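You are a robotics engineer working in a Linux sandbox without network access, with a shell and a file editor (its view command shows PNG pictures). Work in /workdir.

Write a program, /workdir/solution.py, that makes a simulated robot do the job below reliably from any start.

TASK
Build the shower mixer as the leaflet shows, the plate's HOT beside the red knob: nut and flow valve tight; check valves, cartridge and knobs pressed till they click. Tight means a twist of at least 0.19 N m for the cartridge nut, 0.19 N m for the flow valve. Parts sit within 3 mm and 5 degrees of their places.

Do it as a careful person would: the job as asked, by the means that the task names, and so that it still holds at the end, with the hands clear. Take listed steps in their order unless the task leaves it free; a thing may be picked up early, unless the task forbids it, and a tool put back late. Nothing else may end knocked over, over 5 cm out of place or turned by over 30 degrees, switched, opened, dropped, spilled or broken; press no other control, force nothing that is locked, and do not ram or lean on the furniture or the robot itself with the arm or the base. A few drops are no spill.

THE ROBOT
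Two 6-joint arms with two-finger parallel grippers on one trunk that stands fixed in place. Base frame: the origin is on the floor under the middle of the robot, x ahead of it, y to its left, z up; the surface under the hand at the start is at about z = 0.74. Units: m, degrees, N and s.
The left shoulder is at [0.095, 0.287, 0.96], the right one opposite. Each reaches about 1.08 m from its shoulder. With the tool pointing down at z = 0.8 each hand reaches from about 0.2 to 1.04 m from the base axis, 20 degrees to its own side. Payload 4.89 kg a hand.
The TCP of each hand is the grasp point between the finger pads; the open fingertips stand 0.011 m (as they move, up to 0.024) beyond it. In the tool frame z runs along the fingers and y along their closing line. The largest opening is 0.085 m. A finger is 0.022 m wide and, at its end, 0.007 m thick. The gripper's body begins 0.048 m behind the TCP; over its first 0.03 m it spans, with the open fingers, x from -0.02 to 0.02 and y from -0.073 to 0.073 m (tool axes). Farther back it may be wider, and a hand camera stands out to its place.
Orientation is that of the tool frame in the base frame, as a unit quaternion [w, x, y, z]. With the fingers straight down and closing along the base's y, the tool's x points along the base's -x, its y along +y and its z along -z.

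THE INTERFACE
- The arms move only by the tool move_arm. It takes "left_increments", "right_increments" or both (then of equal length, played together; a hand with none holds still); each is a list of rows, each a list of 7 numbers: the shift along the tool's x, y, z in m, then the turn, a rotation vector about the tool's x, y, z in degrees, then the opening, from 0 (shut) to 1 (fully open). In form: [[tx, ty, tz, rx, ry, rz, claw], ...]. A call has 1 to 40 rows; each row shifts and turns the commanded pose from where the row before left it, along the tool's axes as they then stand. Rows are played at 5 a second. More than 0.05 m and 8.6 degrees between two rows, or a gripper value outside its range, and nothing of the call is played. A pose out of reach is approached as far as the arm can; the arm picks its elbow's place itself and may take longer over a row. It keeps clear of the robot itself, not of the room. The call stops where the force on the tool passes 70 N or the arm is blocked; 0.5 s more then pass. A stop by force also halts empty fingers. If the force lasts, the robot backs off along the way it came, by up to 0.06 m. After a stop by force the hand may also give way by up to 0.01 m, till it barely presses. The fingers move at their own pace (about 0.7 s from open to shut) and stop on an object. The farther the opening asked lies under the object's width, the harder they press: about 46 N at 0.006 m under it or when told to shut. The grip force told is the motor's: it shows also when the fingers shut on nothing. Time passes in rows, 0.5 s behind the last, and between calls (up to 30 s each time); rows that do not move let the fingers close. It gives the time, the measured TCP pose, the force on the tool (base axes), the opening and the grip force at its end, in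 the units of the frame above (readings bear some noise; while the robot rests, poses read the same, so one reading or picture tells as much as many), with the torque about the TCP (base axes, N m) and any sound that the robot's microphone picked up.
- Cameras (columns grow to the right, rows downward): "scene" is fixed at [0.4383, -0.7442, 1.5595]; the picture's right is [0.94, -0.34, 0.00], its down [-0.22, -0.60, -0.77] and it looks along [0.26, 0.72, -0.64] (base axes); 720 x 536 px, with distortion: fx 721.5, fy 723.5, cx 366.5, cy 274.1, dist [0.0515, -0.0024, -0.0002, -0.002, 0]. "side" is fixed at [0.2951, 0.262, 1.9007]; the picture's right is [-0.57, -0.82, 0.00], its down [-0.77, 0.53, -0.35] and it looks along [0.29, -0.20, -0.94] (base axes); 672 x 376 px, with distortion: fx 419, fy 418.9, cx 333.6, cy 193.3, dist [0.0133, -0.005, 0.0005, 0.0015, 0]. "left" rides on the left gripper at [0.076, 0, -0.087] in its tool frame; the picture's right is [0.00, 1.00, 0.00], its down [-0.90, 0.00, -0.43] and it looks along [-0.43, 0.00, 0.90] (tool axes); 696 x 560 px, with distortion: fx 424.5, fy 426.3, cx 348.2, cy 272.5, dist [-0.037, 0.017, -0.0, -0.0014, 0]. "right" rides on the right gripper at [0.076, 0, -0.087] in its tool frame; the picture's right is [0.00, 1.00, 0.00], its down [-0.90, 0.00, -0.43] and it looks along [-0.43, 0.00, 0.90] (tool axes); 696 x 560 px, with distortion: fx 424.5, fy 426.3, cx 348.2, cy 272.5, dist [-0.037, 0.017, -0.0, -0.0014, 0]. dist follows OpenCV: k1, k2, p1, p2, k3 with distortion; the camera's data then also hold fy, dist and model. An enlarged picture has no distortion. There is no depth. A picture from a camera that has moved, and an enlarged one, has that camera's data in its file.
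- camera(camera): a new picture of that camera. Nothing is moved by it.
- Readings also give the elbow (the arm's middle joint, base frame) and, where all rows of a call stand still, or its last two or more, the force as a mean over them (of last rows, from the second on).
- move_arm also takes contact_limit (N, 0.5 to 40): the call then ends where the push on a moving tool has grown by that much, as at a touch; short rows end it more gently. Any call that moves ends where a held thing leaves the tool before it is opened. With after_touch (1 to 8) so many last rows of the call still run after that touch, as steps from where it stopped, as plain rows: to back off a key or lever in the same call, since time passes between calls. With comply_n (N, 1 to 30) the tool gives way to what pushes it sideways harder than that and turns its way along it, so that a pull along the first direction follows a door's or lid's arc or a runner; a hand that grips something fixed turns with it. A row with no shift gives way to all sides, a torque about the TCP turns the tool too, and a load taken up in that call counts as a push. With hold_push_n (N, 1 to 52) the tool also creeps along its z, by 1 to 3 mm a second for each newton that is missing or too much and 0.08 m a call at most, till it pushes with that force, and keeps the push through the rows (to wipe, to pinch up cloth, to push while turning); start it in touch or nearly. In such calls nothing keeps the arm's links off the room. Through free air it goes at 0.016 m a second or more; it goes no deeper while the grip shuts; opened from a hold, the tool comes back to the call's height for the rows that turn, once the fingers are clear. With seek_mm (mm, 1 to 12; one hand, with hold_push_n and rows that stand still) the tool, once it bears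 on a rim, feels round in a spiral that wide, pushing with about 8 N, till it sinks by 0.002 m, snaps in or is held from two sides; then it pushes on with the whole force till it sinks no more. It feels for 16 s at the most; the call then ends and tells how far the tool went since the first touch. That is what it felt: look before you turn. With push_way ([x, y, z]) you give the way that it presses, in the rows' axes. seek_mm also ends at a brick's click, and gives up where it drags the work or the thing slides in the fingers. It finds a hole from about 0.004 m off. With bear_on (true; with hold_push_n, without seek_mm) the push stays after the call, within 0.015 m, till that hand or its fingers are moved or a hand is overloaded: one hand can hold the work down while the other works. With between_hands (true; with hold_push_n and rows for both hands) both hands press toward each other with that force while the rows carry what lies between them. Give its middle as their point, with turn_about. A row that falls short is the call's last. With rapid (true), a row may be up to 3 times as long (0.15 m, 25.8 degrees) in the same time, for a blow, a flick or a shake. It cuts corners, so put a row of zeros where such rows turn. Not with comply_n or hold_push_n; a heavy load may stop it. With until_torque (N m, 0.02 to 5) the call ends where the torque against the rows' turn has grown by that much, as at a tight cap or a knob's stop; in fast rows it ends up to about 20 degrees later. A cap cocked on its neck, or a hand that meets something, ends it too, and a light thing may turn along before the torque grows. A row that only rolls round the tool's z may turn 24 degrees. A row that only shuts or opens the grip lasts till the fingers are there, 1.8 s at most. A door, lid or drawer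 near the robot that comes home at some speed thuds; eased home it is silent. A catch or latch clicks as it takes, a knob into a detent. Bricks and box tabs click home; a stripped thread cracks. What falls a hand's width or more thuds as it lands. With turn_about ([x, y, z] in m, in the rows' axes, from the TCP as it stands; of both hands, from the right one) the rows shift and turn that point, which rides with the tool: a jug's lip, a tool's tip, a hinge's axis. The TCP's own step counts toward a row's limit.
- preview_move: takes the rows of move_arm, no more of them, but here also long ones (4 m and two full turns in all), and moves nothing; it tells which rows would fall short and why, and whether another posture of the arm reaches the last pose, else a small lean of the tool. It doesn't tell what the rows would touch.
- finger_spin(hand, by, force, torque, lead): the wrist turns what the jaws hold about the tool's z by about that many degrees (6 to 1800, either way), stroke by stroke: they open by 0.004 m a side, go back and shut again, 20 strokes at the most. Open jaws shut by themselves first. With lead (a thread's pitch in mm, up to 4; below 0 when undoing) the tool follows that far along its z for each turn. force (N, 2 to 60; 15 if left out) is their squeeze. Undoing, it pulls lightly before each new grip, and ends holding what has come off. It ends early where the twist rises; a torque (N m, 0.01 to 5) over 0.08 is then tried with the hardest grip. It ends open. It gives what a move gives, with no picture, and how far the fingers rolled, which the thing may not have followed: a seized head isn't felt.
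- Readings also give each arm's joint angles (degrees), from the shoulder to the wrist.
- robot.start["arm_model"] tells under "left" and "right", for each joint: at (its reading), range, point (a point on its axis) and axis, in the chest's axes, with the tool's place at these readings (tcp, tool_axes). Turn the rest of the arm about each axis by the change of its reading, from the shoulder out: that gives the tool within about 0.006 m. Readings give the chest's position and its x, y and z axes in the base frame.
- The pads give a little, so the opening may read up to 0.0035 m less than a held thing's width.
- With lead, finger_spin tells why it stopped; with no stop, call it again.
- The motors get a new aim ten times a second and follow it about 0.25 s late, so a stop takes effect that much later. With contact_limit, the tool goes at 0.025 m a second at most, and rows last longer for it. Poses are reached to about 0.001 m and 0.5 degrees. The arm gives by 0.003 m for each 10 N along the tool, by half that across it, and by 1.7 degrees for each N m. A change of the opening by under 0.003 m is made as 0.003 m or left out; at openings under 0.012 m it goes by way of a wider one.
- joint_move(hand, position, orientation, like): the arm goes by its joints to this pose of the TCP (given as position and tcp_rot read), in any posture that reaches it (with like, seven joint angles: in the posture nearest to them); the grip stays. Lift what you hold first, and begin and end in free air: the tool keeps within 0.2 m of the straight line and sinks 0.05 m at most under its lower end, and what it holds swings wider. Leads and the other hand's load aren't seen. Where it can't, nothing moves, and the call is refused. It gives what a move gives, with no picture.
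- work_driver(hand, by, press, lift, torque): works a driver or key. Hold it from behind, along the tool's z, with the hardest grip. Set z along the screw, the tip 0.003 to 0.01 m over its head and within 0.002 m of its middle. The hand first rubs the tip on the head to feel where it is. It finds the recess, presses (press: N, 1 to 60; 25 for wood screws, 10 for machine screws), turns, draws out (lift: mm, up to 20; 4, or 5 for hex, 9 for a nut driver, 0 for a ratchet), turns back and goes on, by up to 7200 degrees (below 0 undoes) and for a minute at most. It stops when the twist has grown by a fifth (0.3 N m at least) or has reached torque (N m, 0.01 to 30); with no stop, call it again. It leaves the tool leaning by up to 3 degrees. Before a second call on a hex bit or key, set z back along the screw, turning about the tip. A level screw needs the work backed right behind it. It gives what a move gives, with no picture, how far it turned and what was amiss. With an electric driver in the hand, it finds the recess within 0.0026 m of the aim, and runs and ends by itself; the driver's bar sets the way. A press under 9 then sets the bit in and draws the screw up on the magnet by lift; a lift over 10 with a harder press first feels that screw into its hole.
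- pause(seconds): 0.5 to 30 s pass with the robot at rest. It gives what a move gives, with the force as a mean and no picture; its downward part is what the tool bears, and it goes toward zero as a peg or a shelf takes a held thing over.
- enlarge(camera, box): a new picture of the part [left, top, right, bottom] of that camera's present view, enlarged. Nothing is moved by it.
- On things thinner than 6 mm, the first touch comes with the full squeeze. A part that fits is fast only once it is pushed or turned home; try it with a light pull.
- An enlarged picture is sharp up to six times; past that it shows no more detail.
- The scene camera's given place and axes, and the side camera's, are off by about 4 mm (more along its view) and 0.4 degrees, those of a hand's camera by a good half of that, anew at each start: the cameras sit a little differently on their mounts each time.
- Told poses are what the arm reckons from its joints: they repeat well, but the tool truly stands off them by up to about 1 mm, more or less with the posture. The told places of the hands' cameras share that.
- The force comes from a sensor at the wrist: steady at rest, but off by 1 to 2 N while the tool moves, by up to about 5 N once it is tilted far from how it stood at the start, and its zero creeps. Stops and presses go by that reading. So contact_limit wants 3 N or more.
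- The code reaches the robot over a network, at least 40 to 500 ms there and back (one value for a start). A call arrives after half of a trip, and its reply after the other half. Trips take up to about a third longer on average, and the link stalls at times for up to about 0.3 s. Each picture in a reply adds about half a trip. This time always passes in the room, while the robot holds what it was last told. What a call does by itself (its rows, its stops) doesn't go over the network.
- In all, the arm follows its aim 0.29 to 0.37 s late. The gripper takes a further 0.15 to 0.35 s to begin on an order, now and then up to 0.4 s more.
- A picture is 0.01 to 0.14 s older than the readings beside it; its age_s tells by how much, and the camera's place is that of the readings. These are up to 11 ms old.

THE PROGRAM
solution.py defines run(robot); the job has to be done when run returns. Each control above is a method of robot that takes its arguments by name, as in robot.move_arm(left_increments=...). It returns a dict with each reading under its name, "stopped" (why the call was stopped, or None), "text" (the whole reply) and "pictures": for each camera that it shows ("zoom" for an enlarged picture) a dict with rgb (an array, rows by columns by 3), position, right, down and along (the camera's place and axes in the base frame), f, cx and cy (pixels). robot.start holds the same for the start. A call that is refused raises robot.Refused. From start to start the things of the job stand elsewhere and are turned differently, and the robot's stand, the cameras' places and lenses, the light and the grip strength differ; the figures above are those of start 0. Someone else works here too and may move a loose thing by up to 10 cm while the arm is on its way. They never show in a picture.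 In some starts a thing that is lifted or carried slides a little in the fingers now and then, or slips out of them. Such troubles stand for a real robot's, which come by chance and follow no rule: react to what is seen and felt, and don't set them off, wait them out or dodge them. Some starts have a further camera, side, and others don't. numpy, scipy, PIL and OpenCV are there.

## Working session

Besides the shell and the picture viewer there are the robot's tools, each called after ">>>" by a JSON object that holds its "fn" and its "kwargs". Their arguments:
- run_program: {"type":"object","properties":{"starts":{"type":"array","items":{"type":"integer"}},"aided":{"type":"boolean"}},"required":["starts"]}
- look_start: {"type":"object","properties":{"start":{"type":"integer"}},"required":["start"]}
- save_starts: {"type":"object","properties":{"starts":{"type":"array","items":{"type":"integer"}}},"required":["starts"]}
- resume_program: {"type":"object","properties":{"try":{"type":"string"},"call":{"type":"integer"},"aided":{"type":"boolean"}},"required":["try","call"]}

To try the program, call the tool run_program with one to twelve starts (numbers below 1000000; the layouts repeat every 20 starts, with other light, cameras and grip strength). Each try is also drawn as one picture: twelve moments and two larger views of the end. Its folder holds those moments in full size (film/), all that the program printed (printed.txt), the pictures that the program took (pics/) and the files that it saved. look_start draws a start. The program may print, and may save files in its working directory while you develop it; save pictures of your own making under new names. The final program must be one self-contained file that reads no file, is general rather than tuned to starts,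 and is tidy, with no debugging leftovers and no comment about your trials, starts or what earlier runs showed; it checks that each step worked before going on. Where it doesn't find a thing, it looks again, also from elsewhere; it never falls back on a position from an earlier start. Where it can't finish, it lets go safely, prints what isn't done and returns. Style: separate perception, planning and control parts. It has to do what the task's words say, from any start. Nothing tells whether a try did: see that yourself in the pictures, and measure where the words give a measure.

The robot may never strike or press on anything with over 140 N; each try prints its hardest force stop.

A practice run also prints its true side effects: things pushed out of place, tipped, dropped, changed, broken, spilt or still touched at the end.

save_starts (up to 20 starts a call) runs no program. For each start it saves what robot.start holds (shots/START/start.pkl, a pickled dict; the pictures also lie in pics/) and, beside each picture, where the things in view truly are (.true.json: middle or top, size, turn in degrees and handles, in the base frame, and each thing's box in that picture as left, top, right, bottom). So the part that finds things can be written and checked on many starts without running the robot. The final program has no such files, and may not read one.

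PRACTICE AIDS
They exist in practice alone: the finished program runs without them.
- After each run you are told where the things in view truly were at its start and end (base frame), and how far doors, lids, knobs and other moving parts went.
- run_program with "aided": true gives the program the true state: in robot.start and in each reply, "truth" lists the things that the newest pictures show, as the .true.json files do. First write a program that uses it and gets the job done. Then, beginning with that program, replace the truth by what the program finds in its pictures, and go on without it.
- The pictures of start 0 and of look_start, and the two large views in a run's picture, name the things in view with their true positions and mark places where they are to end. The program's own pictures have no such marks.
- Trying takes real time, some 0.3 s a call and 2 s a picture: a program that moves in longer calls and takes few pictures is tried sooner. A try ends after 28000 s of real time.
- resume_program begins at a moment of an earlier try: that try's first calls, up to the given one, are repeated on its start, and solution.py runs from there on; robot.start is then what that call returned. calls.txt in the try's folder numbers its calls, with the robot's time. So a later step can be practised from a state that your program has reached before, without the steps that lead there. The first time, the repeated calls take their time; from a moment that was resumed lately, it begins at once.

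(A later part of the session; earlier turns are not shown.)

```bash
cd /workdir && cat src/e_scene.py src/d_finding.py
```

```text
# ======================================================================================
# Perception: the scene
# ======================================================================================

FOUND_SCORE, FITTED_QUALITY = 0.42, 0.4


def learn_table_tint(camera, views):
    pixels = np.vstack([view.smooth[:int(0.55 * view.size[1]):4, ::4].reshape(-1, 3) for view in views])
    camera.table_tint = np.median(tints(pixels), 0)


def first(poses):
    return poses[0] if poses else None


def likeliest(scored, least=FOUND_SCORE):
    """The poses that score enough, the best first; parts seldom stand on their heads."""
    scored = [(score - 0.12 * (pose.tilt > 170), pose) for score, pose in scored if score > least]
    return [pose for _, pose in sorted(scored, key=lambda entry: -entry[0])]


def shortlist(shape, scored):
    """The few likeliest poses at each of the few likeliest places."""
    return [pose for group in by_place(shape, likeliest(scored))[:3] for pose in group[:5]]


def rests_on_table(part, pose):
    lowest = pose.apply(part.shape.hull)[:, 2].min()
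    return abs(lowest - TABLE) < 0.2 * MM and min(abs(pose.tilt - tilt) for tilt in part.rests) < 0.2


def loose_freedoms(part, pose):
    """How the pose of a loose part may differ from a rough one."""
    freedoms, degrees = shifts(2.5 * MM, EX, EY), np.degrees(1.5 * MM / part.shape.radius)
    if 20 < pose.tilt < 160 or part.symmetry == 360:
        freedoms += turns(degrees, EZ)
    if part.symmetry == 60:
        freedoms += turns(4 if pose.tilt > 20 and rests_on_table(part, pose) else 15, pose.axis)
    if not rests_on_table(part, pose):
        freedoms += shifts(2 * MM, EZ) + turns(max(degrees, 2), EX, EY)
    return freedoms


def end_for_end(part, pose):
    """The pose in which the part fills about the same room, the other way round."""
    if part.symmetry == 360:
        axis = pose.axis
    elif rests_on_table(part, pose) and (20 < pose.tilt < 160 or 180 not in part.rests):
        axis = EZ
    else:
        axis = pose.R[:, 0]
    return pose.turned(turn(axis, 180), pose.apply(part.shape.middle))


class Relief:
    """The heights of the things on the table, on a grid. Whatever is clear of them stays so on its way up."""

    CELL, CORNER, SIZE = 2 * MM, np.array([0.1, -1.1]), np.array([650, 1100])

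    def __init__(self, things):
        self.tops = np.zeros(self.SIZE, np.float32)
        for shape, pose in things:
            points = pose.apply(shape.surface)
            np.maximum.at(self.tops, self.cells(points), points[:, 2])
        self.grown = {}

    def cells(self, points):
        return tuple(np.clip(((points[..., k] - self.CORNER[k]) / self.CELL).astype(int), 0, self.SIZE[k] - 1)
                     for k in (0, 1))

    def lift(self, points, margin, floor=0.0):
        """How far each set of points has to rise to clear the things by the margin, and the table by the floor."""
        if margin not in self.grown:
            size = 2 * int(round(abs(margin) / self.CELL)) + 1
            kernel = cv2.getStructuringElement(cv2.MORPH_ELLIPSE if size < 30 else cv2.MORPH_RECT, (size, size))
            self.grown[margin] = (cv2.dilate if margin > 0 else cv2.erode)(self.tops, kernel) + margin
        return (np.maximum(self.grown[margin][self.cells(points)], TABLE + floor) - points[..., 2]).max(-1)

    def bears(self, shape, middles, rotations):
        """The least and the greatest height at which the things can bear a shape's middle, for each of its poses."""
        return [middles[:, 2] + self.lift(carried(points - shape.middle, middles, rotations), margin)
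                for points, margin in ((thinned(shape.hull, 60), -2 * MM), (thinned(shape.surface, 200), 2 * MM))]

    def room(self, points):
        """Level distance from each point to the nearest thing."""
        return self.CELL * cv2.distanceTransform((self.tops == 0).astype(np.uint8), cv2.DIST_L2, 5)[self.cells(points)]


class Scene:
    """Where the table, the mixer's body, the leaflet and the parts are."""

    def __init__(self):
        self.parts = parts_in_order()
        self.outline = self.body = self.leaflet = None

    def inset(self, points):
        """How far inside the table's edge the points lie."""
        return -(points[..., :2] @ self.outline[:, :2].T + self.outline[:, 2]).max(-1)

    def over_body(self, points, margin=0.0):
        return (np.abs(self.body.local(points)[..., :2]) < BODY.hull[:, :2].max(0) + margin).all(-1)

    def seat(self, part):
        return self.body @ Pose(np.array(part.seat) * MM)

    def entered(self, part):
        """Whether the part has found its way into its seat, fast or not."""
        offset = self.seat(part).local(part.pose.p)
        angle = part.pose.gap(self.seat(part))[1] if part.symmetry == 360 else part.pose.tilt
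        return np.linalg.norm(offset[:2]) < 3 * MM and abs(offset[2]) < part.engaged * MM and angle < 5

    def assembly(self):
        return [(BODY, self.body)] + [(part.shape, self.seat(part)) for part in self.parts if part.fitted]

    def loose(self):
        return [part for part in self.parts if not part.fitted]

    def solids(self, but=None):
        """The shape and pose of the body and of each part whose place is known."""
        return self.assembly() + [(part.shape, part.pose) for part in self.loose()
                                  if part.pose is not None and part is not but]

    def paperwork(self):
        if self.leaflet is None:
            return []
        return [(LEAFLET, self.leaflet), (LEAFLET_STAND, Pose(self.leaflet.p, turn(EZ, self.leaflet.yaw)))]

    def things(self, but=None):
        return self.solids(but) + self.paperwork()

    def find_fixtures(self, evidence):
        """Finds the table's outline, the body and the leaflet; tells whether the body was found."""
        grid = np.stack(np.meshgrid(np.arange(0.15, 1.4, 0.005), np.arange(-1.1, 1.1, 0.005), [TABLE]), -1)[:, :, 0]
        wood = np.max([one.colour_at(grid, WOOD) for one in evidence], 0) > 0.6
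        patches, count = ndimage.label(ndimage.binary_opening(wood, iterations=3))
        if count == 0:
            return False
        self.outline = ConvexHull(grid[patches == 1 + np.bincount(patches.ravel())[1:].argmax()][:, :2]).equations
        bodies = search(evidence, BODY, 0, lambda middles, _: self.inset(middles) > 0)
        if not bodies or bodies[0][0] < FOUND_SCORE:
            return False
        self.body = bodies[0][1]
        self.find_leaflet(evidence)
        return True

    def find_leaflet(self, evidence):
        evidence = [one.without(self.assembly()) for one in evidence]
        leaflets = search(evidence, LEAFLET, LEAFLET_LEAN,
                          lambda middles, rotations: (self.inset(middles) > 0.08) & (rotations[:, 1, 1] > 0.75))
        if leaflets and leaflets[0][0] > FOUND_SCORE:
            slid = [leaflets[0][1] @ Pose(along * EY) for along in np.arange(-0.2, 0.2, 2 * MM)]
            self.leaflet = slid[match(evidence, LEAFLET, *stacked(slid)).argmax()]

    def candidates(self, evidence, part, near=None, within=np.inf):
        """Poses in which the part may rest on the table, the likeliest first."""
        def allowed(middles, _):
            fine = self.inset(middles) > 0
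            return fine if near is None else fine & (np.linalg.norm((middles - near)[:, :2], axis=1) < within)

        evidence = [one.without(self.things(but=part)) for one in evidence]
        found = [entry for tilt in part.rests for entry in search(evidence, part.shape, tilt, allowed)]
        return shortlist(part.shape, found)

    def perches(self, evidence, part, near, within):
        """Poses in which the part may lie on other things or lean against them, the likeliest first."""
        twins = [pose.apply(shape.middle) for shape, pose in self.solids(but=part) if shape is part.shape]

        def allowed(middles, rotations):
            apart = [np.linalg.norm(middles - twin, axis=1) > part.shape.radius for twin in twins]
            right_way_up = (rotations[:, 2, 2] > 0.3) | (len(part.rests) > 1)
            return np.all([np.linalg.norm((middles - near)[:, :2], axis=1) < within, right_way_up, *apart], 0)

        relief = Relief(self.things(but=part))
        evidence = [one.without(self.paperwork()) for one in evidence]
        tilts = range(0, 181 if len(part.rests) > 1 else 61, 30 if len(part.rests) > 1 else 12)
        found = [entry for tilt in tilts for entry in search(evidence, part.shape, tilt, allowed, relief)]
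        poses = shortlist(part.shape, found)
        if np.linalg.norm((self.seat(part).p - near)[:2]) < within:
            poses.append(self.on_its_way_in(evidence, part))
        return poses

    def on_its_way_in(self, evidence, part):
        """The likeliest of the poses in which the part has fallen straight into its seat."""
        poses = [self.seat(part).raised(height * MM) for height in range(part.engaged)]
        middles, rotations = stacked([pose @ Pose(part.shape.middle) for pose in poses])
        return poses[match(evidence, part.shape, middles, rotations, standing_out=False).argmax()]

    def find_parts(self, evidence):
        """Places all loose parts that the views show, the large ones first, since they can hide look-alikes."""
        for part in self.loose():
            part.pose = None
        for part in sorted(self.loose(), key=lambda part: (part.shape.colour == STEEL, -part.shape.radius)):
            part.place(first(self.candidates(evidence, part)))

    def review(self, evidence, but):
        """Brings the loose parts that lie in full view up to date; those that are gone lose their pose."""
        for part in self.loose():
            if part is but or part.pose is None:
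                continue
            evidence.without(self.things(but=part))
            if evidence.free[evidence.cells(part.pose.apply(part.shape.hull))].mean() < 0.95:
                continue
            pose, quality = fit_shape(evidence.view, part.shape, part.pose, loose_freedoms(part, part.pose))
            if quality < FITTED_QUALITY:
                pose = first(self.candidates([evidence], part, part.last_seen, 0.15))
            part.place(pose)

    def identify(self, view, part, poses):
        """The best fit among rough poses of a part at one place and their reversals, if the close view bears it out."""
        others, evidence, fits = self.solids(but=part), Evidence(view), []
        for rough in poses:
            for doubt, trial in ((0.0, rough), (0.02, end_for_end(part, rough))):
                pose, quality = fit_shape(view, part.shape, trial, loose_freedoms(part, trial), others)
                if evidence.colour_share(part.shape, pose, others) > (0.18 if part.shape.colour == STEEL else 0.37):
                    fits.append((quality - doubt - (0.0 if rests_on_table(part, rough) else 0.08), pose))
        return first(likeliest(fits, FITTED_QUALITY))

    def body_shift(self, view, others=()):
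        """The small motion that lays what is built so far onto a close view of it."""
        built = Group([(shape, self.body.inverse() @ pose) for shape, pose in self.assembly()])
        pose, quality = fit_shape(view, built, self.body, shifts(MM, EX, EY) + shifts(0.7 * MM, EZ) + turns(0.3, EZ), others)
        return pose @ self.body.inverse() if quality > 0.3 and pose.gap(self.body)[0] < 3 * MM else Pose()

    def seated(self, view, part):
        """Whether a close view shows the part on its seat."""
        seat = self.body_shift(view, [(part.shape, self.seat(part))]) @ self.seat(part)
        freedoms = shifts(2.5 * MM, EZ) + shifts(0.3 * MM, EX, EY) + turns(1, EX, EY)
        if part.symmetry == 60:
            freedoms += turns(20, EZ)
        pose, quality = fit_shape(view, part.shape, seat, freedoms, self.assembly())
        return quality > 0.3 and pose.gap(seat)[0] < 2.5 * MM and pose.tilt < 4


def fit_in_hand(view, part, tool, held):
    """The part's pose in the tool frame by a close view, from the supposed one; None if it is not there."""
    pose = tool @ held
    across, closing, along = tool.R.T
    for size in (1, 3):
        freedoms = (shifts(size * 1.5 * MM, across, along) + shifts(0.7 * MM, closing) + turns(size * 3, closing)
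                    + turns(size * 1.5, np.cross(closing, pose.axis)))
        if part.symmetry:
            freedoms += turns(size * (5 if part.symmetry == 60 else 1.5), pose.axis)
        fitted, quality = fit_shape(view, part.shape, pose, freedoms)
        if quality > FITTED_QUALITY:
            return tool.inverse() @ fitted
    return None


def blue_toward_origin(view, body):
    """Whether the body's sockets show their colours the way round that the pose has them."""
    evidence = Evidence(view)
    near, far = (body.apply(circle(x, 0, 9.6, 50, 1.0)[0] * MM) for x in (-SOCKET_X, SOCKET_X))
    return ((evidence.colour_at(near, BLUE) + evidence.colour_at(far, RED)).sum()
            >= (evidence.colour_at(near, RED) + evidence.colour_at(far, BLUE)).sum())

# ======================================================================================
# Perception: finding things by their colours and outlines
# ======================================================================================


def tints(rgb):
    """Redness, blueness and brightness, on a logarithmic scale."""
    red, green, blue = np.moveaxis(np.log(rgb + 6), -1, 0)
    return np.stack([red - green, blue - green, green], -1)


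def colour_maps(rgb, table_tint):
    """How well each pixel matches each colour, judged against the table top's tint in that camera."""
    redness, blueness, light = np.moveaxis(tints(rgb) - table_tint, -1, 0)
    red = ramp(redness + 0.6 * np.minimum(blueness, 0), 0.25, 0.45)
    blue = ramp(blueness - redness, 0.65, 0.95)
    brass = ramp(0.2 * light - blueness, 0.17, 0.33) * (1 - red)
    plain = 1 - np.max([red, blue, brass], 0)
    dark = ramp(light, -0.7, -1.15) * plain
    pale = ramp(blueness, 0.08, 0.18) * (plain - dark)
    wood = (plain - dark - pale) * ramp(light, -0.75, -0.4)
    return np.stack([wood, brass, red, blue, pale, dark, plain - wood], -1)


def spread_directions(count):
    z = 1 - (2 * np.arange(count) + 1) / count
    a = np.arange(count) * np.pi * (3 - np.sqrt(5))
    return np.c_[np.sqrt(1 - z * z) * np.cos(a), np.sqrt(1 - z * z) * np.sin(a), z]


OUTLOOKS = spread_directions(160)
INSIDE, AROUND, EDGE = slice(0, 70), slice(70, 105), slice(105, 195)


@functools.lru_cache(None)
def outlook(shape, index):
    """What a shape shows from one direction: points inside it, around it and on its edges, colours, tangents."""
    random = np.random.default_rng(index)
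    points = shape.surface - shape.middle
    axes = shortest_turn(EZ, OUTLOOKS[index])
    cell = 1.2 * shape.grain
    flat, depth = points @ axes[:, :2], points @ axes[:, 2]
    corner = flat.min(0) - 8 * cell
    cells = tuple(((flat - corner) / cell).astype(int).T)
    front = np.full(np.max(cells, 1) + 9, -1.0, np.float32)
    np.maximum.at(front, cells, depth)
    filled = ndimage.binary_fill_holes(ndimage.binary_closing(front > -1))
    seen = (depth > ndimage.maximum_filter(front, 2)[cells] - 2 * cell) & (shape.colours != UNPAINTED)
    seen = np.flatnonzero(seen) if seen.any() else np.flatnonzero(shape.colours != UNPAINTED)
    crowd = np.zeros(front.shape)
    np.add.at(crowd, (cells[0][seen], cells[1][seen]), 1)
    weight = np.bincount(shape.colours[seen])[shape.colours[seen]] ** -0.5 / crowd[cells][seen]
    inside = random.choice(seen, INSIDE.stop, p=weight / weight.sum())
    gap, nearest = ndimage.distance_transform_edt(front == -1, return_indices=True)
    ring = np.argwhere(~filled & (gap > 1.5) & (gap < 3.5))
    ring = ring[random.choice(len(ring), AROUND.stop - AROUND.start)]
    around = np.c_[corner + (ring + 0.5) * cell, front[tuple(nearest[:, ring[:, 0], ring[:, 1]])]] @ axes.T
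    edges, tangents = shape.edges(shape.middle + 0.4 * OUTLOOKS[index])
    if len(edges) == 0:
        edges, tangents = shape.middle[None], EZ[None]
    chosen = np.linspace(0, len(edges) - 1, EDGE.stop - EDGE.start).astype(int)
    return np.vstack([points[inside], around, edges[chosen] - shape.middle]), shape.colours[inside], tangents[chosen]


class Evidence:
    """A view's colours and edges at about a pixel a millimetre, without what the hand or known things cover."""

    COLOURS, DIRECTIONS = 7, 12

    def __init__(self, view):
        self.view = view
        scale = min(1.0, 1300 / view.pixels_per_metre(view.on_level(view.size / 2, TABLE)[0]))
        edges, self.scale = edge_maps(view, scale, np.zeros(2, int), view.size, self.DIRECTIONS)
        small = cv2.resize(view.smooth, edges.shape[1::-1], interpolation=cv2.INTER_AREA)
        self.maps = (255 * np.dstack([colour_maps(small, view.camera.table_tint), edges])).astype(np.uint8)
        self.open = np.zeros(self.maps.shape[:2], np.uint8)
        self.open[1:-1, 1:-1] = 1
        for pose, low, high in view.occluders:
            self._cover(self.open, pose.apply(box_surface(low - MM, high + MM, 0.02)))
        self.free = self.open.copy()

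    def _cover(self, mask, points):
        points = points[self.view.pose.local(points)[:, 2] > 0.01]
        if len(points) > 2:
            outline = cv2.convexHull(np.clip(self.view.project(points) * self.scale, -9000, 9000).astype(np.int32))
            cv2.fillConvexPoly(mask, outline, 0)
            cv2.polylines(mask, [outline], True, 0, 4)

    def without(self, things):
        """Leaves out what the things, each a shape and its pose, cover."""
        self.free = self.open.copy()
        for shape, pose in things:
            self._cover(self.free, pose.apply(shape.hull))
        return self

    def cells(self, points):
        at = (self.view.project(points) + 0.5) * self.scale
        return tuple(np.clip(at[..., 1 - k], 0, self.free.shape[k] - 1).astype(int) for k in (0, 1))

    def colour_at(self, points, colour):
        cells = self.cells(points)
        return self.maps[(*cells, colour)] / 255 * self.free[cells]

    def colour_share(self, shape, pose, others):
        """The share of what should show of a posed shape, among others, that has the right colour."""
        eye = self.view.pose.p
        points, colours, _ = outlook(shape, (OUTLOOKS @ (pose.local(eye) - shape.middle)).argmax())
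        points = pose.apply(points[INSIDE] + shape.middle)
        seen = self.free[self.cells(points)] > 0
        for other, other_pose in others:
            seen &= ~other.hides(other_pose.local(points), other_pose.local(eye))
        return self.colour_at(points, colours)[seen].sum() / (seen.sum() + 5)

    def seeds(self, colour, random):
        """Pixels drawn from where the view shows a colour."""
        rows, columns = np.nonzero((self.maps[..., colour] > 150) & (self.free > 0))
        chosen = random.choice(len(rows), 10000) if len(rows) > 10 else np.zeros(0, int)
        return (np.c_[columns[chosen], rows[chosen]] + 0.5) / self.scale - 0.5

    def tally(self, shape, middles, rotations):
        """For many poses of a shape: the support for its inside, surroundings and edges, and their share in sight."""
        camera = self.view.pose
        eyes = np.einsum("nji,nj->ni", rotations, camera.p - middles)
        used, which = np.unique((eyes @ OUTLOOKS.T).argmax(1), return_inverse=True)
        points, colours, tangents = (np.array(a)[which] for a in zip(*(outlook(shape, k) for k in used)))
        points = carried(points, middles, rotations)
        at, along = camera.local(points[:, EDGE]), tangents @ (camera.R.T @ rotations).transpose(0, 2, 1)
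        along = along[..., :2] * at[..., 2:] - at[..., :2] * along[..., 2:]
        across = np.round(np.arctan2(-along[..., 0], along[..., 1]) / np.pi * self.DIRECTIONS).astype(int)
        channels = np.hstack([colours, np.full((len(middles), AROUND.stop - AROUND.start), shape.colour),
                              self.COLOURS + across % self.DIRECTIONS])
        cells = self.cells(points)
        free = self.free[cells]
        values = self.maps[(*cells, channels)] / 255 * free
        return np.array([[a[:, part].mean(1) for part in (INSIDE, AROUND, EDGE)] for a in (values, free)])


def match(evidence, shape, middles, rotations, standing_out=True):
    """How well the views together bear out each of many poses of a shape: about 0.8 for a true one."""
    total = np.zeros((2, 3, len(middles)))
    for one in evidence:
        margin = shape.radius * one.view.focal[0] / np.maximum(one.view.pose.local(middles)[:, 2:], 0.05)
        near = (np.abs(one.view.project(middles) - one.view.size / 2) < one.view.size / 2 + margin).all(1)
        if near.any():
            total[..., near] += one.tally(shape, middles[near], rotations[near])
    inside, around, edge = total[0] / (total[1] + 0.04)
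    return (0.5 * inside - 0.4 * around * standing_out + edge) * np.minimum(total[1].mean(0) / 0.8, 1)


def search(evidence, shape, tilt, allowed, relief=None):
    """The best distinct poses, as (score, pose), of a shape that rests on the table at the tilt.

    Given a relief, the shape lies on that or leans against it instead, at about the tilt.
    """
    random = np.random.default_rng(0)
    level = TABLE - ((shape.hull - shape.middle) @ turn(EY, tilt)[2]).min()
    leeway = 0.0 if relief is None else 1.0

    def scores(middles, rotations):
        if relief is not None:
            middles[:, 2] = np.clip(middles[:, 2], *relief.bears(shape, middles, rotations))
        score = match(evidence, shape, middles, rotations, relief is None or shape.colour != BODY.colour)
        return np.where(allowed(middles, rotations), score, -1)

    pixels = [one.seeds(shape.colour, random) for one in evidence]
    middles = np.vstack([one.view.on_level(at, level + random.uniform(0, 0.1 * leeway, (len(at), 1)))
                         for one, at in zip(evidence, pixels)])
    if len(middles) == 0:
        return []
    middles[:, :2] += random.normal(0, 0.3 * shape.radius, (len(middles), 2))
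    yaws, spins = random.uniform(0, 360, (2, len(middles)))
    rotations = turn(EZ, yaws) @ turn(EY, tilt) @ turn(EZ, leeway * spins)
    valid = allowed(middles, rotations)
    if relief is not None:
        low, high = relief.bears(shape, middles, rotations)
        valid &= (high > level + 3 * MM) & (middles[:, 2] > low - 5 * MM) & (middles[:, 2] < high + 5 * MM)
    chosen = random.permutation(np.flatnonzero(valid))
    chosen = chosen[repeats(np.round(middles[chosen, :2] / shape.radius)) < 200][:4000]
    if len(chosen) == 0:
        return []
    score = scores(middles[chosen], rotations[chosen])
    chosen, score = chosen[np.argsort(-score)], np.sort(score)[::-1]
    niches = np.c_[np.round(middles[chosen, :2] / (2 * shape.radius)), yaws[chosen] // 120]
    chosen = chosen[np.argsort(0.05 * repeats(niches) - score)[:64]]
    for step in np.geomspace(0.25 * shape.radius, 0.5 * MM, 13):
        middles, rotations = np.repeat(middles[chosen], 12, 0), np.repeat(rotations[chosen], 12, 0)
        trial = np.arange(len(middles))[:, None] % 12
        shift, twist = random.normal(0, step, (2, len(middles), 3)) * (trial > 1)
        middles = middles + shift * [1, 1, leeway]
        twist = 1.5 * twist / shape.radius * [leeway, leeway, 1] + np.pi * EZ * (trial == 1)
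        rotations = Rotation.from_rotvec(twist).as_matrix() @ rotations
        score = scores(middles, rotations)
        chosen = np.arange(0, len(middles), 12) + score.reshape(-1, 12).argmax(1)
        chosen = chosen[np.argsort(-score[chosen])][:max(16, int(0.88 * len(chosen)))]
    found = []
    for k in chosen:
        pose = Pose(middles[k], rotations[k]) @ Pose(-shape.middle)
        if not any(alike(shape, pose, other) for _, other in found):
            found.append((score[k], pose))
    return found


def repeats(rows):
    """For each row, how many equal rows come before it."""
    counters = collections.defaultdict(itertools.count)
    return np.array([next(counters[row.tobytes()]) for row in rows + 0.0])


def middle_gap(shape, a, b):
    return np.linalg.norm(a.apply(shape.middle) - b.apply(shape.middle))


def alike(shape, a, b):
    return middle_gap(shape, a, b) < 0.4 * shape.radius and angle_between(a.axis, b.axis) < 25


def by_place(shape, poses):
    """The poses in groups that each lie at one place, in their order."""
    groups = []
    for pose in poses:
        group = next((group for group in groups if middle_gap(shape, group[0], pose) < shape.radius), None)
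        if group is None:
            groups.append([pose])
        else:
            group.append(pose)
    return groups
```

```bash
cd /workdir && cat src/a_geometry.py src/b_shapes.py
```

```text
import collections
import contextlib
import functools
import itertools
from dataclasses import dataclass, replace

import cv2
import numpy as np
from scipy import ndimage, optimize
from scipy.spatial import ConvexHull
from scipy.spatial.transform import Rotation

# ======================================================================================
# Geometry
# ======================================================================================

MM = 1e-3
TABLE = 0.74
EX, EY, EZ = np.eye(3)
TOOL_DOWN = np.diag([-1.0, 1.0, -1.0])


def unit(v):
    v = np.asarray(v, float)
    return v / np.maximum(np.linalg.norm(v, axis=-1, keepdims=True), 1e-12)


def turn(axis, degrees):
    return Rotation.from_rotvec(np.multiply.outer(np.radians(degrees), unit(axis))).as_matrix()


def rotvec(R):
    return Rotation.from_matrix(R).as_rotvec()


def heading(degrees):
    return np.array([np.cos(np.radians(degrees)), np.sin(np.radians(degrees)), 0.0])


def bearing(v):
    return np.degrees(np.arctan2(v[..., 1], v[..., 0]))


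def wrapped(degrees):
    return (degrees + 180) % 360 - 180


def angle_between(a, b):
    return np.degrees(np.arccos(np.clip(unit(a) @ unit(b), -1.0, 1.0)))


def shortest_turn(a, b):
    """The smallest rotation that takes direction a to direction b."""
    axis = np.cross(unit(a), unit(b))
    if np.linalg.norm(axis) < 1e-9:
        axis = np.cross(a, EX if abs(unit(a)[0]) < 0.9 else EY)
    return turn(axis, angle_between(a, b))


class Pose:
    """A rigid placement: rotation R and position p."""

    def __init__(self, p=(0.0, 0.0, 0.0), R=np.eye(3)):
        self.p = np.array(p, float)
        self.R = np.array(R, float)

    def __matmul__(self, other):
        return Pose(self.R @ other.p + self.p, self.R @ other.R)

    def inverse(self):
        return Pose(-self.R.T @ self.p, self.R.T)

    def apply(self, points):
        return np.asarray(points) @ self.R.T + self.p

    def local(self, points):
        return (np.asarray(points) - self.p) @ self.R

    def shifted(self, by):
        return Pose(self.p + by, self.R)

    def raised(self, by):
        return self.shifted(by * EZ)

    def gap(self, other):
        """Distance (m) and angle (degrees) to another pose."""
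        return np.linalg.norm(self.p - other.p), np.degrees(np.linalg.norm(rotvec(self.R.T @ other.R)))

    def turned(self, R, about):
        return Pose(R @ (self.p - about) + about, R @ self.R)

    def twisted(self, twist, about):
        """Shifted by twist[:3] and turned by the rotation vector twist[3:] about a point."""
        return self.turned(Rotation.from_rotvec(twist[3:]).as_matrix(), about).shifted(twist[:3])

    @property
    def axis(self):
        return self.R[:, 2]

    @property
    def yaw(self):
        return bearing(self.R[:, 1]) - 90

    @property
    def tilt(self):
        return angle_between(self.axis, EZ)


def stacked(poses):
    return np.array([pose.p for pose in poses]), np.array([pose.R for pose in poses])


def carried(points, positions, rotations):
    """The points of a moving frame at each of its poses."""
    return points @ rotations.transpose(0, 2, 1) + positions[:, None]


def thinned(points, count):
    return points[np.random.default_rng(0).permutation(len(points))[:count]]


def ramp(value, start, end):
    return np.clip((value - start) / (end - start), 0, 1)


def orthonormal(M):
    u, _, vt = np.linalg.svd(M)
    return u @ vt


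# ======================================================================================
# Shapes of the things (sizes in mm; z along a part's axis, from its foot)
# ======================================================================================

WOOD, BRASS, RED, BLUE, PALE, DARK, STEEL, UNPAINTED = range(8)


def between(start, end, spacing, most=10000):
    """Evenly spread points on a line."""
    start, end = np.array(start, float), np.array(end, float)
    count = int(np.clip(np.linalg.norm(end - start) / spacing + 0.5, 1, most))
    return start + ((np.arange(count) + 0.5) / count)[:, None] * (end - start)


def circle(x, y, radius, height, spacing):
    """Evenly spread points on a level circle, and its tangents there."""
    a = np.linspace(0, 2 * np.pi, int(2 * np.pi * radius / spacing) + 1, endpoint=False)
    return np.c_[x + radius * np.cos(a), y + radius * np.sin(a), 0 * a + height], np.c_[-np.sin(a), np.cos(a), 0 * a]


def box_surface(low, high, spacing):
    """Evenly spread points on the faces of an axis-aligned box."""
    steps = [np.linspace(a, b, int(np.ceil((b - a) / spacing)) + 1) for a, b in zip(low, high)]
    points = np.stack(np.meshgrid(*steps), -1).reshape(-1, 3)
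    return points[(np.isclose(points, low) | np.isclose(points, high)).any(1)]


def box_hides(points, eye, low, high):
    """Whether the sight lines from the points to the eye pass through an axis-aligned box."""
    way = eye - points
    way = np.where(np.abs(way) < 1e-9, 1e-9, way)
    a, b = (low - points) / way, (high - points) / way
    enter, leave = np.minimum(a, b).max(-1), np.maximum(a, b).min(-1)
    return (enter < leave) & (leave > 0) & (enter < 1)


def block(low, high):
    return lambda points: ((points >= low) & (points <= high)).all(1)


def band(inner, outer, low, high, x=0.0, y=0.0):
    def covers(points):
        radius = np.hypot(points[:, 0] - x, points[:, 1] - y)
        return (radius >= inner) & (radius <= outer) & (points[:, 2] >= low) & (points[:, 2] <= high)
    return covers


class Shape:
    """Turned sections and boxes, with their colours and the circles, cylinder walls and lines that show as edges."""

    EDGE_SPACING = 1.1
    SIGHT_STEPS = np.r_[np.arange(0.6, 8, 0.6), np.arange(8, 90, 2.0)]

    def __init__(self, middle, colour, sections=(), boxes=(), paint=(), circles=(), walls=(), lines=(), grain=1.0):
        self.middle, self.colour, self.walls, self.grain = np.array([0, 0, middle]) * MM, colour, walls, grain * MM
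        self.boxes = np.array(boxes, float).reshape(-1, 2, 3)
        self.sections = []
        surface = [box_surface(low, high, grain) for low, high in self.boxes]
        for x, y, outline in sections:
            table = np.zeros((1200, 400), np.uint8)
            cv2.fillPoly(table, [np.round(np.array(outline) * 10 + [0, 10]).astype(np.int32)], 1)
            self.sections.append((x, y, cv2.erode(table, np.ones((5, 5), np.uint8)) > 0))
            for start, end in zip(outline, outline[1:] + outline[:1]):
                surface += [circle(x, y, r, h, grain)[0] for r, h in [start, *between(start, end, grain)]]
        surface = np.vstack(surface)
        self.surface, self.colours = surface * MM, np.full(len(surface), colour)
        for patch_colour, covers in paint:
            self.colours[covers(surface)] = patch_colour
        self.hull = self.surface[ConvexHull(surface).vertices]
        self.radius = np.linalg.norm(self.hull - self.middle, axis=1).max()
        edges = [circle(*c, self.EDGE_SPACING) for c in circles] + [self._line(*ends) for ends in lines]
        self.fixed_edges = [tuple(map(np.vstack, zip(*edges)))]

    def _line(self, start, end):
        points = between(start, end, 0.7 * self.EDGE_SPACING, 40)
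        return points, np.tile(unit(np.subtract(end, start)), (len(points), 1))

    def edges(self, eye):
        """Points and tangents of the edges seen from the eye, in the shape's frame (m)."""
        edges = list(self.fixed_edges)
        for x, y, radius, low, high in self.walls:
            way = eye[:2] / MM - [x, y]
            if np.linalg.norm(way) > 1.5 * radius:
                aside = np.degrees(np.arccos(radius / np.linalg.norm(way)))
                for side in (aside, -aside):
                    foot = np.array([x, y, 0]) + radius * heading(bearing(way) + side)
                    edges.append(self._line(foot + low * EZ, foot + high * EZ))
        points, tangents = map(np.vstack, zip(*edges))
        seen = ~self.hides(points * MM, eye)
        return points[seen] * MM, tangents[seen]

    def hides(self, points, eye):
        """Whether the shape stands between the points and the eye, all in its own frame (m)."""
        sight = points[:, None] / MM + unit(eye - points)[:, None] * self.SIGHT_STEPS[:, None]
        hidden = np.zeros(len(points), bool)
        for x, y, table in self.sections:
            radius = np.minimum(np.hypot(sight[..., 0] - x, sight[..., 1] - y) * 10 + 0.5, table.shape[1] - 1)
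            height = np.clip(sight[..., 2] * 10 + 10.5, 0, table.shape[0] - 1)
            hidden |= table[height.astype(int), radius.astype(int)].any(1)
        for low, high in self.boxes:
            hidden |= box_hides(points / MM, eye / MM, low + 0.25, high - 0.25)
        return hidden


class Group:
    """Shapes at fixed poses in one frame, whose edges are fitted as one."""

    def __init__(self, members):
        self.members = members
        self.middle = members[0][1].apply(members[0][0].middle)

    def edges(self, eye):
        edges = []
        for shape, pose in self.members:
            points, tangents = shape.edges(pose.local(eye))
            points, tangents = pose.apply(points), tangents @ pose.R.T
            for other, other_pose in self.members:
                if other_pose is not pose:
                    seen = ~other.hides(other_pose.local(points), other_pose.local(eye))
                    points, tangents = points[seen], tangents[seen]
            edges.append((points, tangents))
        return tuple(map(np.vstack, zip(*edges)))


SOCKET_X, BORE_Y = 17.0, 48.0


def body_shape():
    """The mixer's body on its board: x from the blue socket to the red, y toward the cartridge's bore."""
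    sections, circles, walls, paint = [], [], [], [(UNPAINTED, block((-60, -110, 0), (60, 110, 19)))]
    for side, colour in ((-1, BLUE), (1, RED)):
        x, y = side * SOCKET_X, side * BORE_Y
        sections += [(x, 0, [(7.3, 40), (7.3, 48.8), (8.5, 50), (10.75, 50), (10.75, 40)]),
                     (0, y, [(13.4, 40), (13.4, 68.5), (14.7, 70), (17.4, 70), (17.4, 47.5), (21.2, 47.5),
                             (22.6, 46.2), (22.6, 40)])]
        circles += [(x, 0, 10.75, 50), (x, 0, 8.5, 50), (x, 0, 10.75, 44.9), (0, y, 13.4, 68.5),
                    (0, y, 22.6, 46.2), (0, y, 22.6, 40), (side * 49, 95, 4, 18.3), (side * 49, -95, 4, 18.3)]
        walls += [(x, 0, 10.75, 45, 50), (0, y, 22.6, 40, 46)]
        paint += [(colour, band(0, 11, 45, 51, x=x)), (DARK, band(0, 14, 39, 62, y=y)),
                  (colour, block((side * 51 - 5, -11, 20), (side * 51 + 5, 11, 41)))]
    boxes = [((-57, -103.5, 0), (57, 103.5, 18)), ((-30, -78, 18), (30, 78, 40)), ((-55, -10, 18), (55, 10, 40)),
             ((-10, -95, 18), (10, 0, 40))]
    return Shape(45, BRASS, sections, boxes, paint, circles, walls, grain=1.5)


def plate_shape():
    """The cover plate, in the body's axes: its labels lie at -x, COLD and HOT at +y."""
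    sections, circles, lines, paint = [], [], [], []
    for side in (-1, 1):
        y = side * BORE_Y
        sections.append((0, y, [(26.05, 3), (26.05, 14), (28.3, 14), (29.4, 13), (29.4, 3)]))
        circles += [(0, y, 26.1, 13.7), (0, y, 28.3, 14), (0, y, 29.4, 13), (0, y, 29.4, 3)]
        lines += [((side * 55, -94, 3), (side * 55, 94, 3)), ((-54, side * 94.7, 3), (54, side * 94.7, 3))]
        lines += [((x, side * 10, 3), (x, side * 86, 3)) for x in (-48, -35)]
        lines += [((-48, side * end, 3), (-35, side * end, 3)) for end in (10, 86)]
        paint.append((UNPAINTED, band(0, 30, 0, 13.5, y=y)))
    paint += [(colour, block((-48, low, 2), (-35, high, 4))) for colour, low, high in
              ((DARK, -86, -10), (RED, 10, 48), (BLUE, 48, 86))]
    return Shape(3, PALE, sections, [((-55, -95, 0), (55, 95, 3))], paint, circles, (), lines, grain=1.5)


def leaflet_shape():
    """The leaflet's sheet: x out of its back, y along its foot, z up its slope."""
    corners = [(0, -210, 297), (0, -210, 0), (0, 210, 0), (0, 210, 297)]
    return Shape(0, PALE, boxes=[((0, -210, 0), (1, 210, 297))], lines=list(zip(corners, corners[1:])), grain=4.0)


def turned_shape(colour, outline, circles, walls, paint=(), lines=()):
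    return Shape(max(h for _, h in outline) / 2, colour, [(0, 0, outline)], (), paint,
                 [(0, 0, *c) for c in circles], [(0, 0, *w) for w in walls], lines)


def stem(foot):
    return [(r, foot + h) for r, h in ((4.4, 0), (4.4, 5), (4.9, 5), (4.9, 18.8), (3.4, 20), (0, 20))]


def check_valve_shape(colour):
    return turned_shape(
        colour, [(0, 0), (5.7, 0), (6.7, 1), (6.7, 22.2), (5.9, 23), (0, 23)],
        [(5.7, 0), (6.7, 1), (6.7, 4.3), (6.7, 5.7), (6.7, 22.2), (5.9, 23), (4.2, 23.2), (1.5, 23.35)],
        [(6.7, 1, 4), (6.7, 6, 22)], [(UNPAINTED, band(0, 4.2, 22.9, 24))])


def cartridge_shape():
    rings = (1.2, 3.75, 5.25, 7, 14, 15.75, 17.25, 19, 26, 28.25, 29.75, 33.4)
    return turned_shape(
        PALE, [(0, 0), (12, 0), (13, 1.2), (13, 33.4), (12.4, 34), (9, 34), (9, 51), (8, 52)] + stem(52),
        [(12, 0), (9, 34), (9, 51), (8, 52), (4.4, 52), (3.4, 72)] + [(13.03, h) for h in rings],
        [(13.05, 6, 15), (13.05, 18, 27), (9, 35, 51), (4.4, 52.5, 56.5), (4.95, 58, 70)],
        [(BRASS, band(0, 6, 52.2, 73))])


def flow_valve_shape():
    hexagon = []
    for angle in range(0, 360, 60):
        a, b = heading(angle), heading(angle + 60)
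        hexagon += [(r * a + h * EZ, r * b + h * EZ) for r, h in ((20, 24), (20, 34.8), (18.8, 36))]
        hexagon.append((20 * a + 24 * EZ, 20 * a + 34.8 * EZ))
    return turned_shape(
        BRASS, [(0, 0), (11.2, 0), (12.2, 1), (12.2, 11), (12.9, 11), (12.9, 24), (17.3, 24), (17.3, 35), (16.3, 36),
                (9, 36), (9, 45), (8, 46)] + stem(46),
        [(11.2, 0), (12.2, 1), (12.2, 2.95), (12.2, 5.05), (12.4, 11), (9, 36), (9, 45), (8, 46), (4.4, 46), (3.4, 66)],
        [(12.2, 5.5, 11), (12.9, 12, 24), (9, 36, 45), (4.4, 46.5, 50.5), (4.95, 52, 64)], (), hexagon)


def nut_shape():
    return turned_shape(
        BRASS, [(18, 1.2), (19, 0), (21.55, 0), (21.55, 3), (22.5, 4), (22.5, 20.75), (21.15, 22), (9.7, 22),
                (9.7, 20), (0, 20), (0, 19), (9.5, 19), (10.7, 18), (17.8, 18)],
        [(21.55, 0), (19, 0), (18, 1.2), (17.7, 18), (10.7, 18), (9.5, 19), (22.5, 20.75), (21.15, 22), (9.7, 21.7)],
        [(22.45, 4, 18)], [(DARK, band(0, 9.4, 18, 20.1))])


def sleeve_shape():
    return turned_shape(
        STEEL, [(23.2, 0), (28, 0), (28, 33.5), (25.65, 34), (25.65, 57), (24.7, 58), (23.2, 58)],
        [(28, 0.2), (28, 33.55), (25.65, 34.1), (25.65, 57), (24.7, 58), (23.2, 57.7), (23.2, 0.2)],
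        [(28, 2, 33), (25.65, 35, 57)], [(UNPAINTED, band(25, 29, 1, 57)), (PALE, band(23.5, 25, 57.9, 59))])


def knob_shape(colour):
    return turned_shape(
        colour, [(0, 1.5), (5.45, 1.5), (7.1, 0), (22, 0), (22, 7.6), (21.4, 7.6), (21.4, 32.1), (19.85, 33.65),
                 (0, 33.65)],
        [(5.45, 1.5), (7.1, 0), (21.3, 0), (21.95, 0), (22, 7.6), (21.4, 32.1), (19.85, 33.65), (16.1, 34), (14.5, 34)],
        [(22, 0, 7.6), (22, 10, 30)],
        [(PALE if colour == DARK else UNPAINTED, band(14.7, 16.0, 33, 35)), (UNPAINTED, band(21.3, 23, 0, 7.6)),
         (DARK, band(0, 5.4, 0, 2))])


BODY, LEAFLET = body_shape(), leaflet_shape()
LEAFLET_LEAN = 27.0
LEAFLET_STAND = Shape(0, PALE, boxes=[((0, -210, 0), (200, 210, 2))], lines=[((0, -210, 0), (0, 210, 0))], grain=4.0)


# ======================================================================================
# The hand (tool frame)
# ======================================================================================

WIDEST = 0.085
CAMERA_AT, CAMERA_LEAN = np.array([0.076, 0.0, -0.087]), 25.5
WRIST_AT = np.array([0.0, 0.0, -0.242])
PAD_HALF_WIDTH, PAD_LENGTH, PALM_AT = 0.011, 0.0375, -0.048
PALM_BOXES = np.array([((-20, -70, -100), (20, 70, -48)), ((-38, -38, -200), (38, 38, -82)),
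                       ((-55, -17, -123), (-30, 17, -86)), ((30, -19, -119), (98, 19, -84))]) * MM


def fingertip(width):
    """How far the fingertips stand beyond the TCP at an opening."""
    return np.interp(width / MM, [0, 14, 30, 45, 56, 70, 85], [24.3, 24.6, 23.6, 21.9, 19.9, 16.3, 11.2]) * MM


def finger_boxes(width):
    """Boxes around the pads, the fingers and their knuckles."""
    half, tip = width / 2 / MM, fingertip(width) / MM
    one = np.array([((-11, half, tip - 37.5), (11, half + 7.5, tip)),
                    ((-11, half, tip - 37.5), (11, half + 13, tip - 6)),
                    ((-14, half + 2, tip - 45), (14, half + 22, tip - 28)),
                    ((-20, half + 2, tip - 80), (20, half + 32, tip - 40))]) * MM
    return np.vstack([one, np.sort(one * [1, -1, 1], 1)])


@functools.lru_cache(None)
def hand_points(width, spacing):
    fingers = [box_surface(low, high, spacing) for low, high in finger_boxes(width)]
    return np.vstack(fingers + [box_surface(low - 3 * MM, high + 3 * MM, 0.012) for low, high in PALM_BOXES])


def tool_axes(yaw, tilt=0.0):
    """The tool pointing down, tilted toward its heading, with the camera behind it."""
    return turn(EZ, yaw) @ turn(EY, -tilt) @ TOOL_DOWN


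def looking_at(target, distance, yaw, pitch):
    """The tool's pose from which its camera looks at the target, pitched from straight down toward the heading."""
    axes = tool_axes(yaw, pitch - CAMERA_LEAN)
    return Pose(target - distance * tool_axes(yaw, pitch)[:, 2] - axes @ CAMERA_AT, axes)


# ======================================================================================
# The parts, in the leaflet's order
# ======================================================================================


@dataclass(frozen=True)
class Grip:
    """A stretch along a part's axis where the fingers can hold it (mm).

    tips is the fingertips' height on the upright part when it is fitted by this grip; spins are the
    turns of the hand about the axis that suit it.
    """
    width: float
    low: float
    high: float
    tips: float = None
    y: float = 0.0
    spins: tuple = tuple(range(0, 360, 15))


@dataclass(eq=False)
class Part:
    """A part, its seat on the body (mm) and what is known of it.

    clear is the height of its foot above which it is free of its seat; within engaged of the seat it has found
    its way in. rests are the tilts at which it can lie on the table, the usual one first. symmetry is the turn
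    after which it looks the same, 0 if it is round. lead is its thread's pitch.
    """
    name: str
    shape: Shape
    seat: tuple
    clear: float
    engaged: int
    grips: tuple
    rests: tuple
    clicks: bool = False
    lead: float = 0.0
    symmetry: float = 0.0
    pose: Pose = None
    last_seen: np.ndarray = None
    fitted: bool = False

    def place(self, pose):
        self.pose = pose
        if pose is not None:
            self.last_seen = pose.apply(self.shape.middle)


def parts_in_order():
    valve, knob = (Grip(13.4, 1, 22, tips=12),), (Grip(44, 1, 32, tips=10),)
    sleeve, sleeve_grips = sleeve_shape(), (Grip(51.3, 35, 57, tips=38), Grip(56, 1, 33))
    hexagon = Grip(40, 24, 35, tips=26, spins=tuple(range(30, 360, 60)))
    cartridge_grips = Grip(18, 35, 51, tips=36), Grip(26, 2, 33), Grip(9.8, 58, 70)
    flow_valve_grips = hexagon, Grip(18, 37, 45), Grip(25.8, 2, 23), Grip(9.8, 52, 64)
    lengthwise = tuple(end + spin for end in (0, 180) for spin in (-30, -15, 0, 15, 30))
    collars = tuple(Grip(58.8, 4, 13, tips=4.5, y=y, spins=lengthwise) for y in (BORE_Y, -BORE_Y))
    return [
        Part("blue check valve", check_valve_shape(BLUE), (-SOCKET_X, 0, 40), 50, 5, valve, (90, 0, 180), clicks=True),
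        Part("red check valve", check_valve_shape(RED), (SOCKET_X, 0, 40), 50, 5, valve, (90, 0, 180), clicks=True),
        Part("cartridge", cartridge_shape(), (0, BORE_Y, 40), 70, 24, cartridge_grips, (90, 0), clicks=True),
        Part("cartridge nut", nut_shape(), (0, BORE_Y, 56), 112, 7, (Grip(45, 1, 20, tips=4),), (0, 90, 180), lead=1.6),
        Part("flow valve", flow_valve_shape(), (0, -BORE_Y, 46), 70, 8, flow_valve_grips, (80, 0), lead=1.5, symmetry=60),
        Part("cartridge's sleeve", sleeve, (0, BORE_Y, 40), 112, 3, sleeve_grips, (0, 90, 180)),
        Part("flow valve's sleeve", sleeve, (0, -BORE_Y, 40), 112, 3, sleeve_grips, (0, 90, 180)),
        Part("cover plate", plate_shape(), (0, 0, 74), 112, 3, collars, (0,), symmetry=360),
        Part("red knob", knob_shape(RED), (0, BORE_Y, 96), 112, 7, knob, (0, 90, 180), clicks=True),
        Part("black knob", knob_shape(DARK), (0, -BORE_Y, 96), 112, 7, knob, (0, 90, 180), clicks=True)]
```

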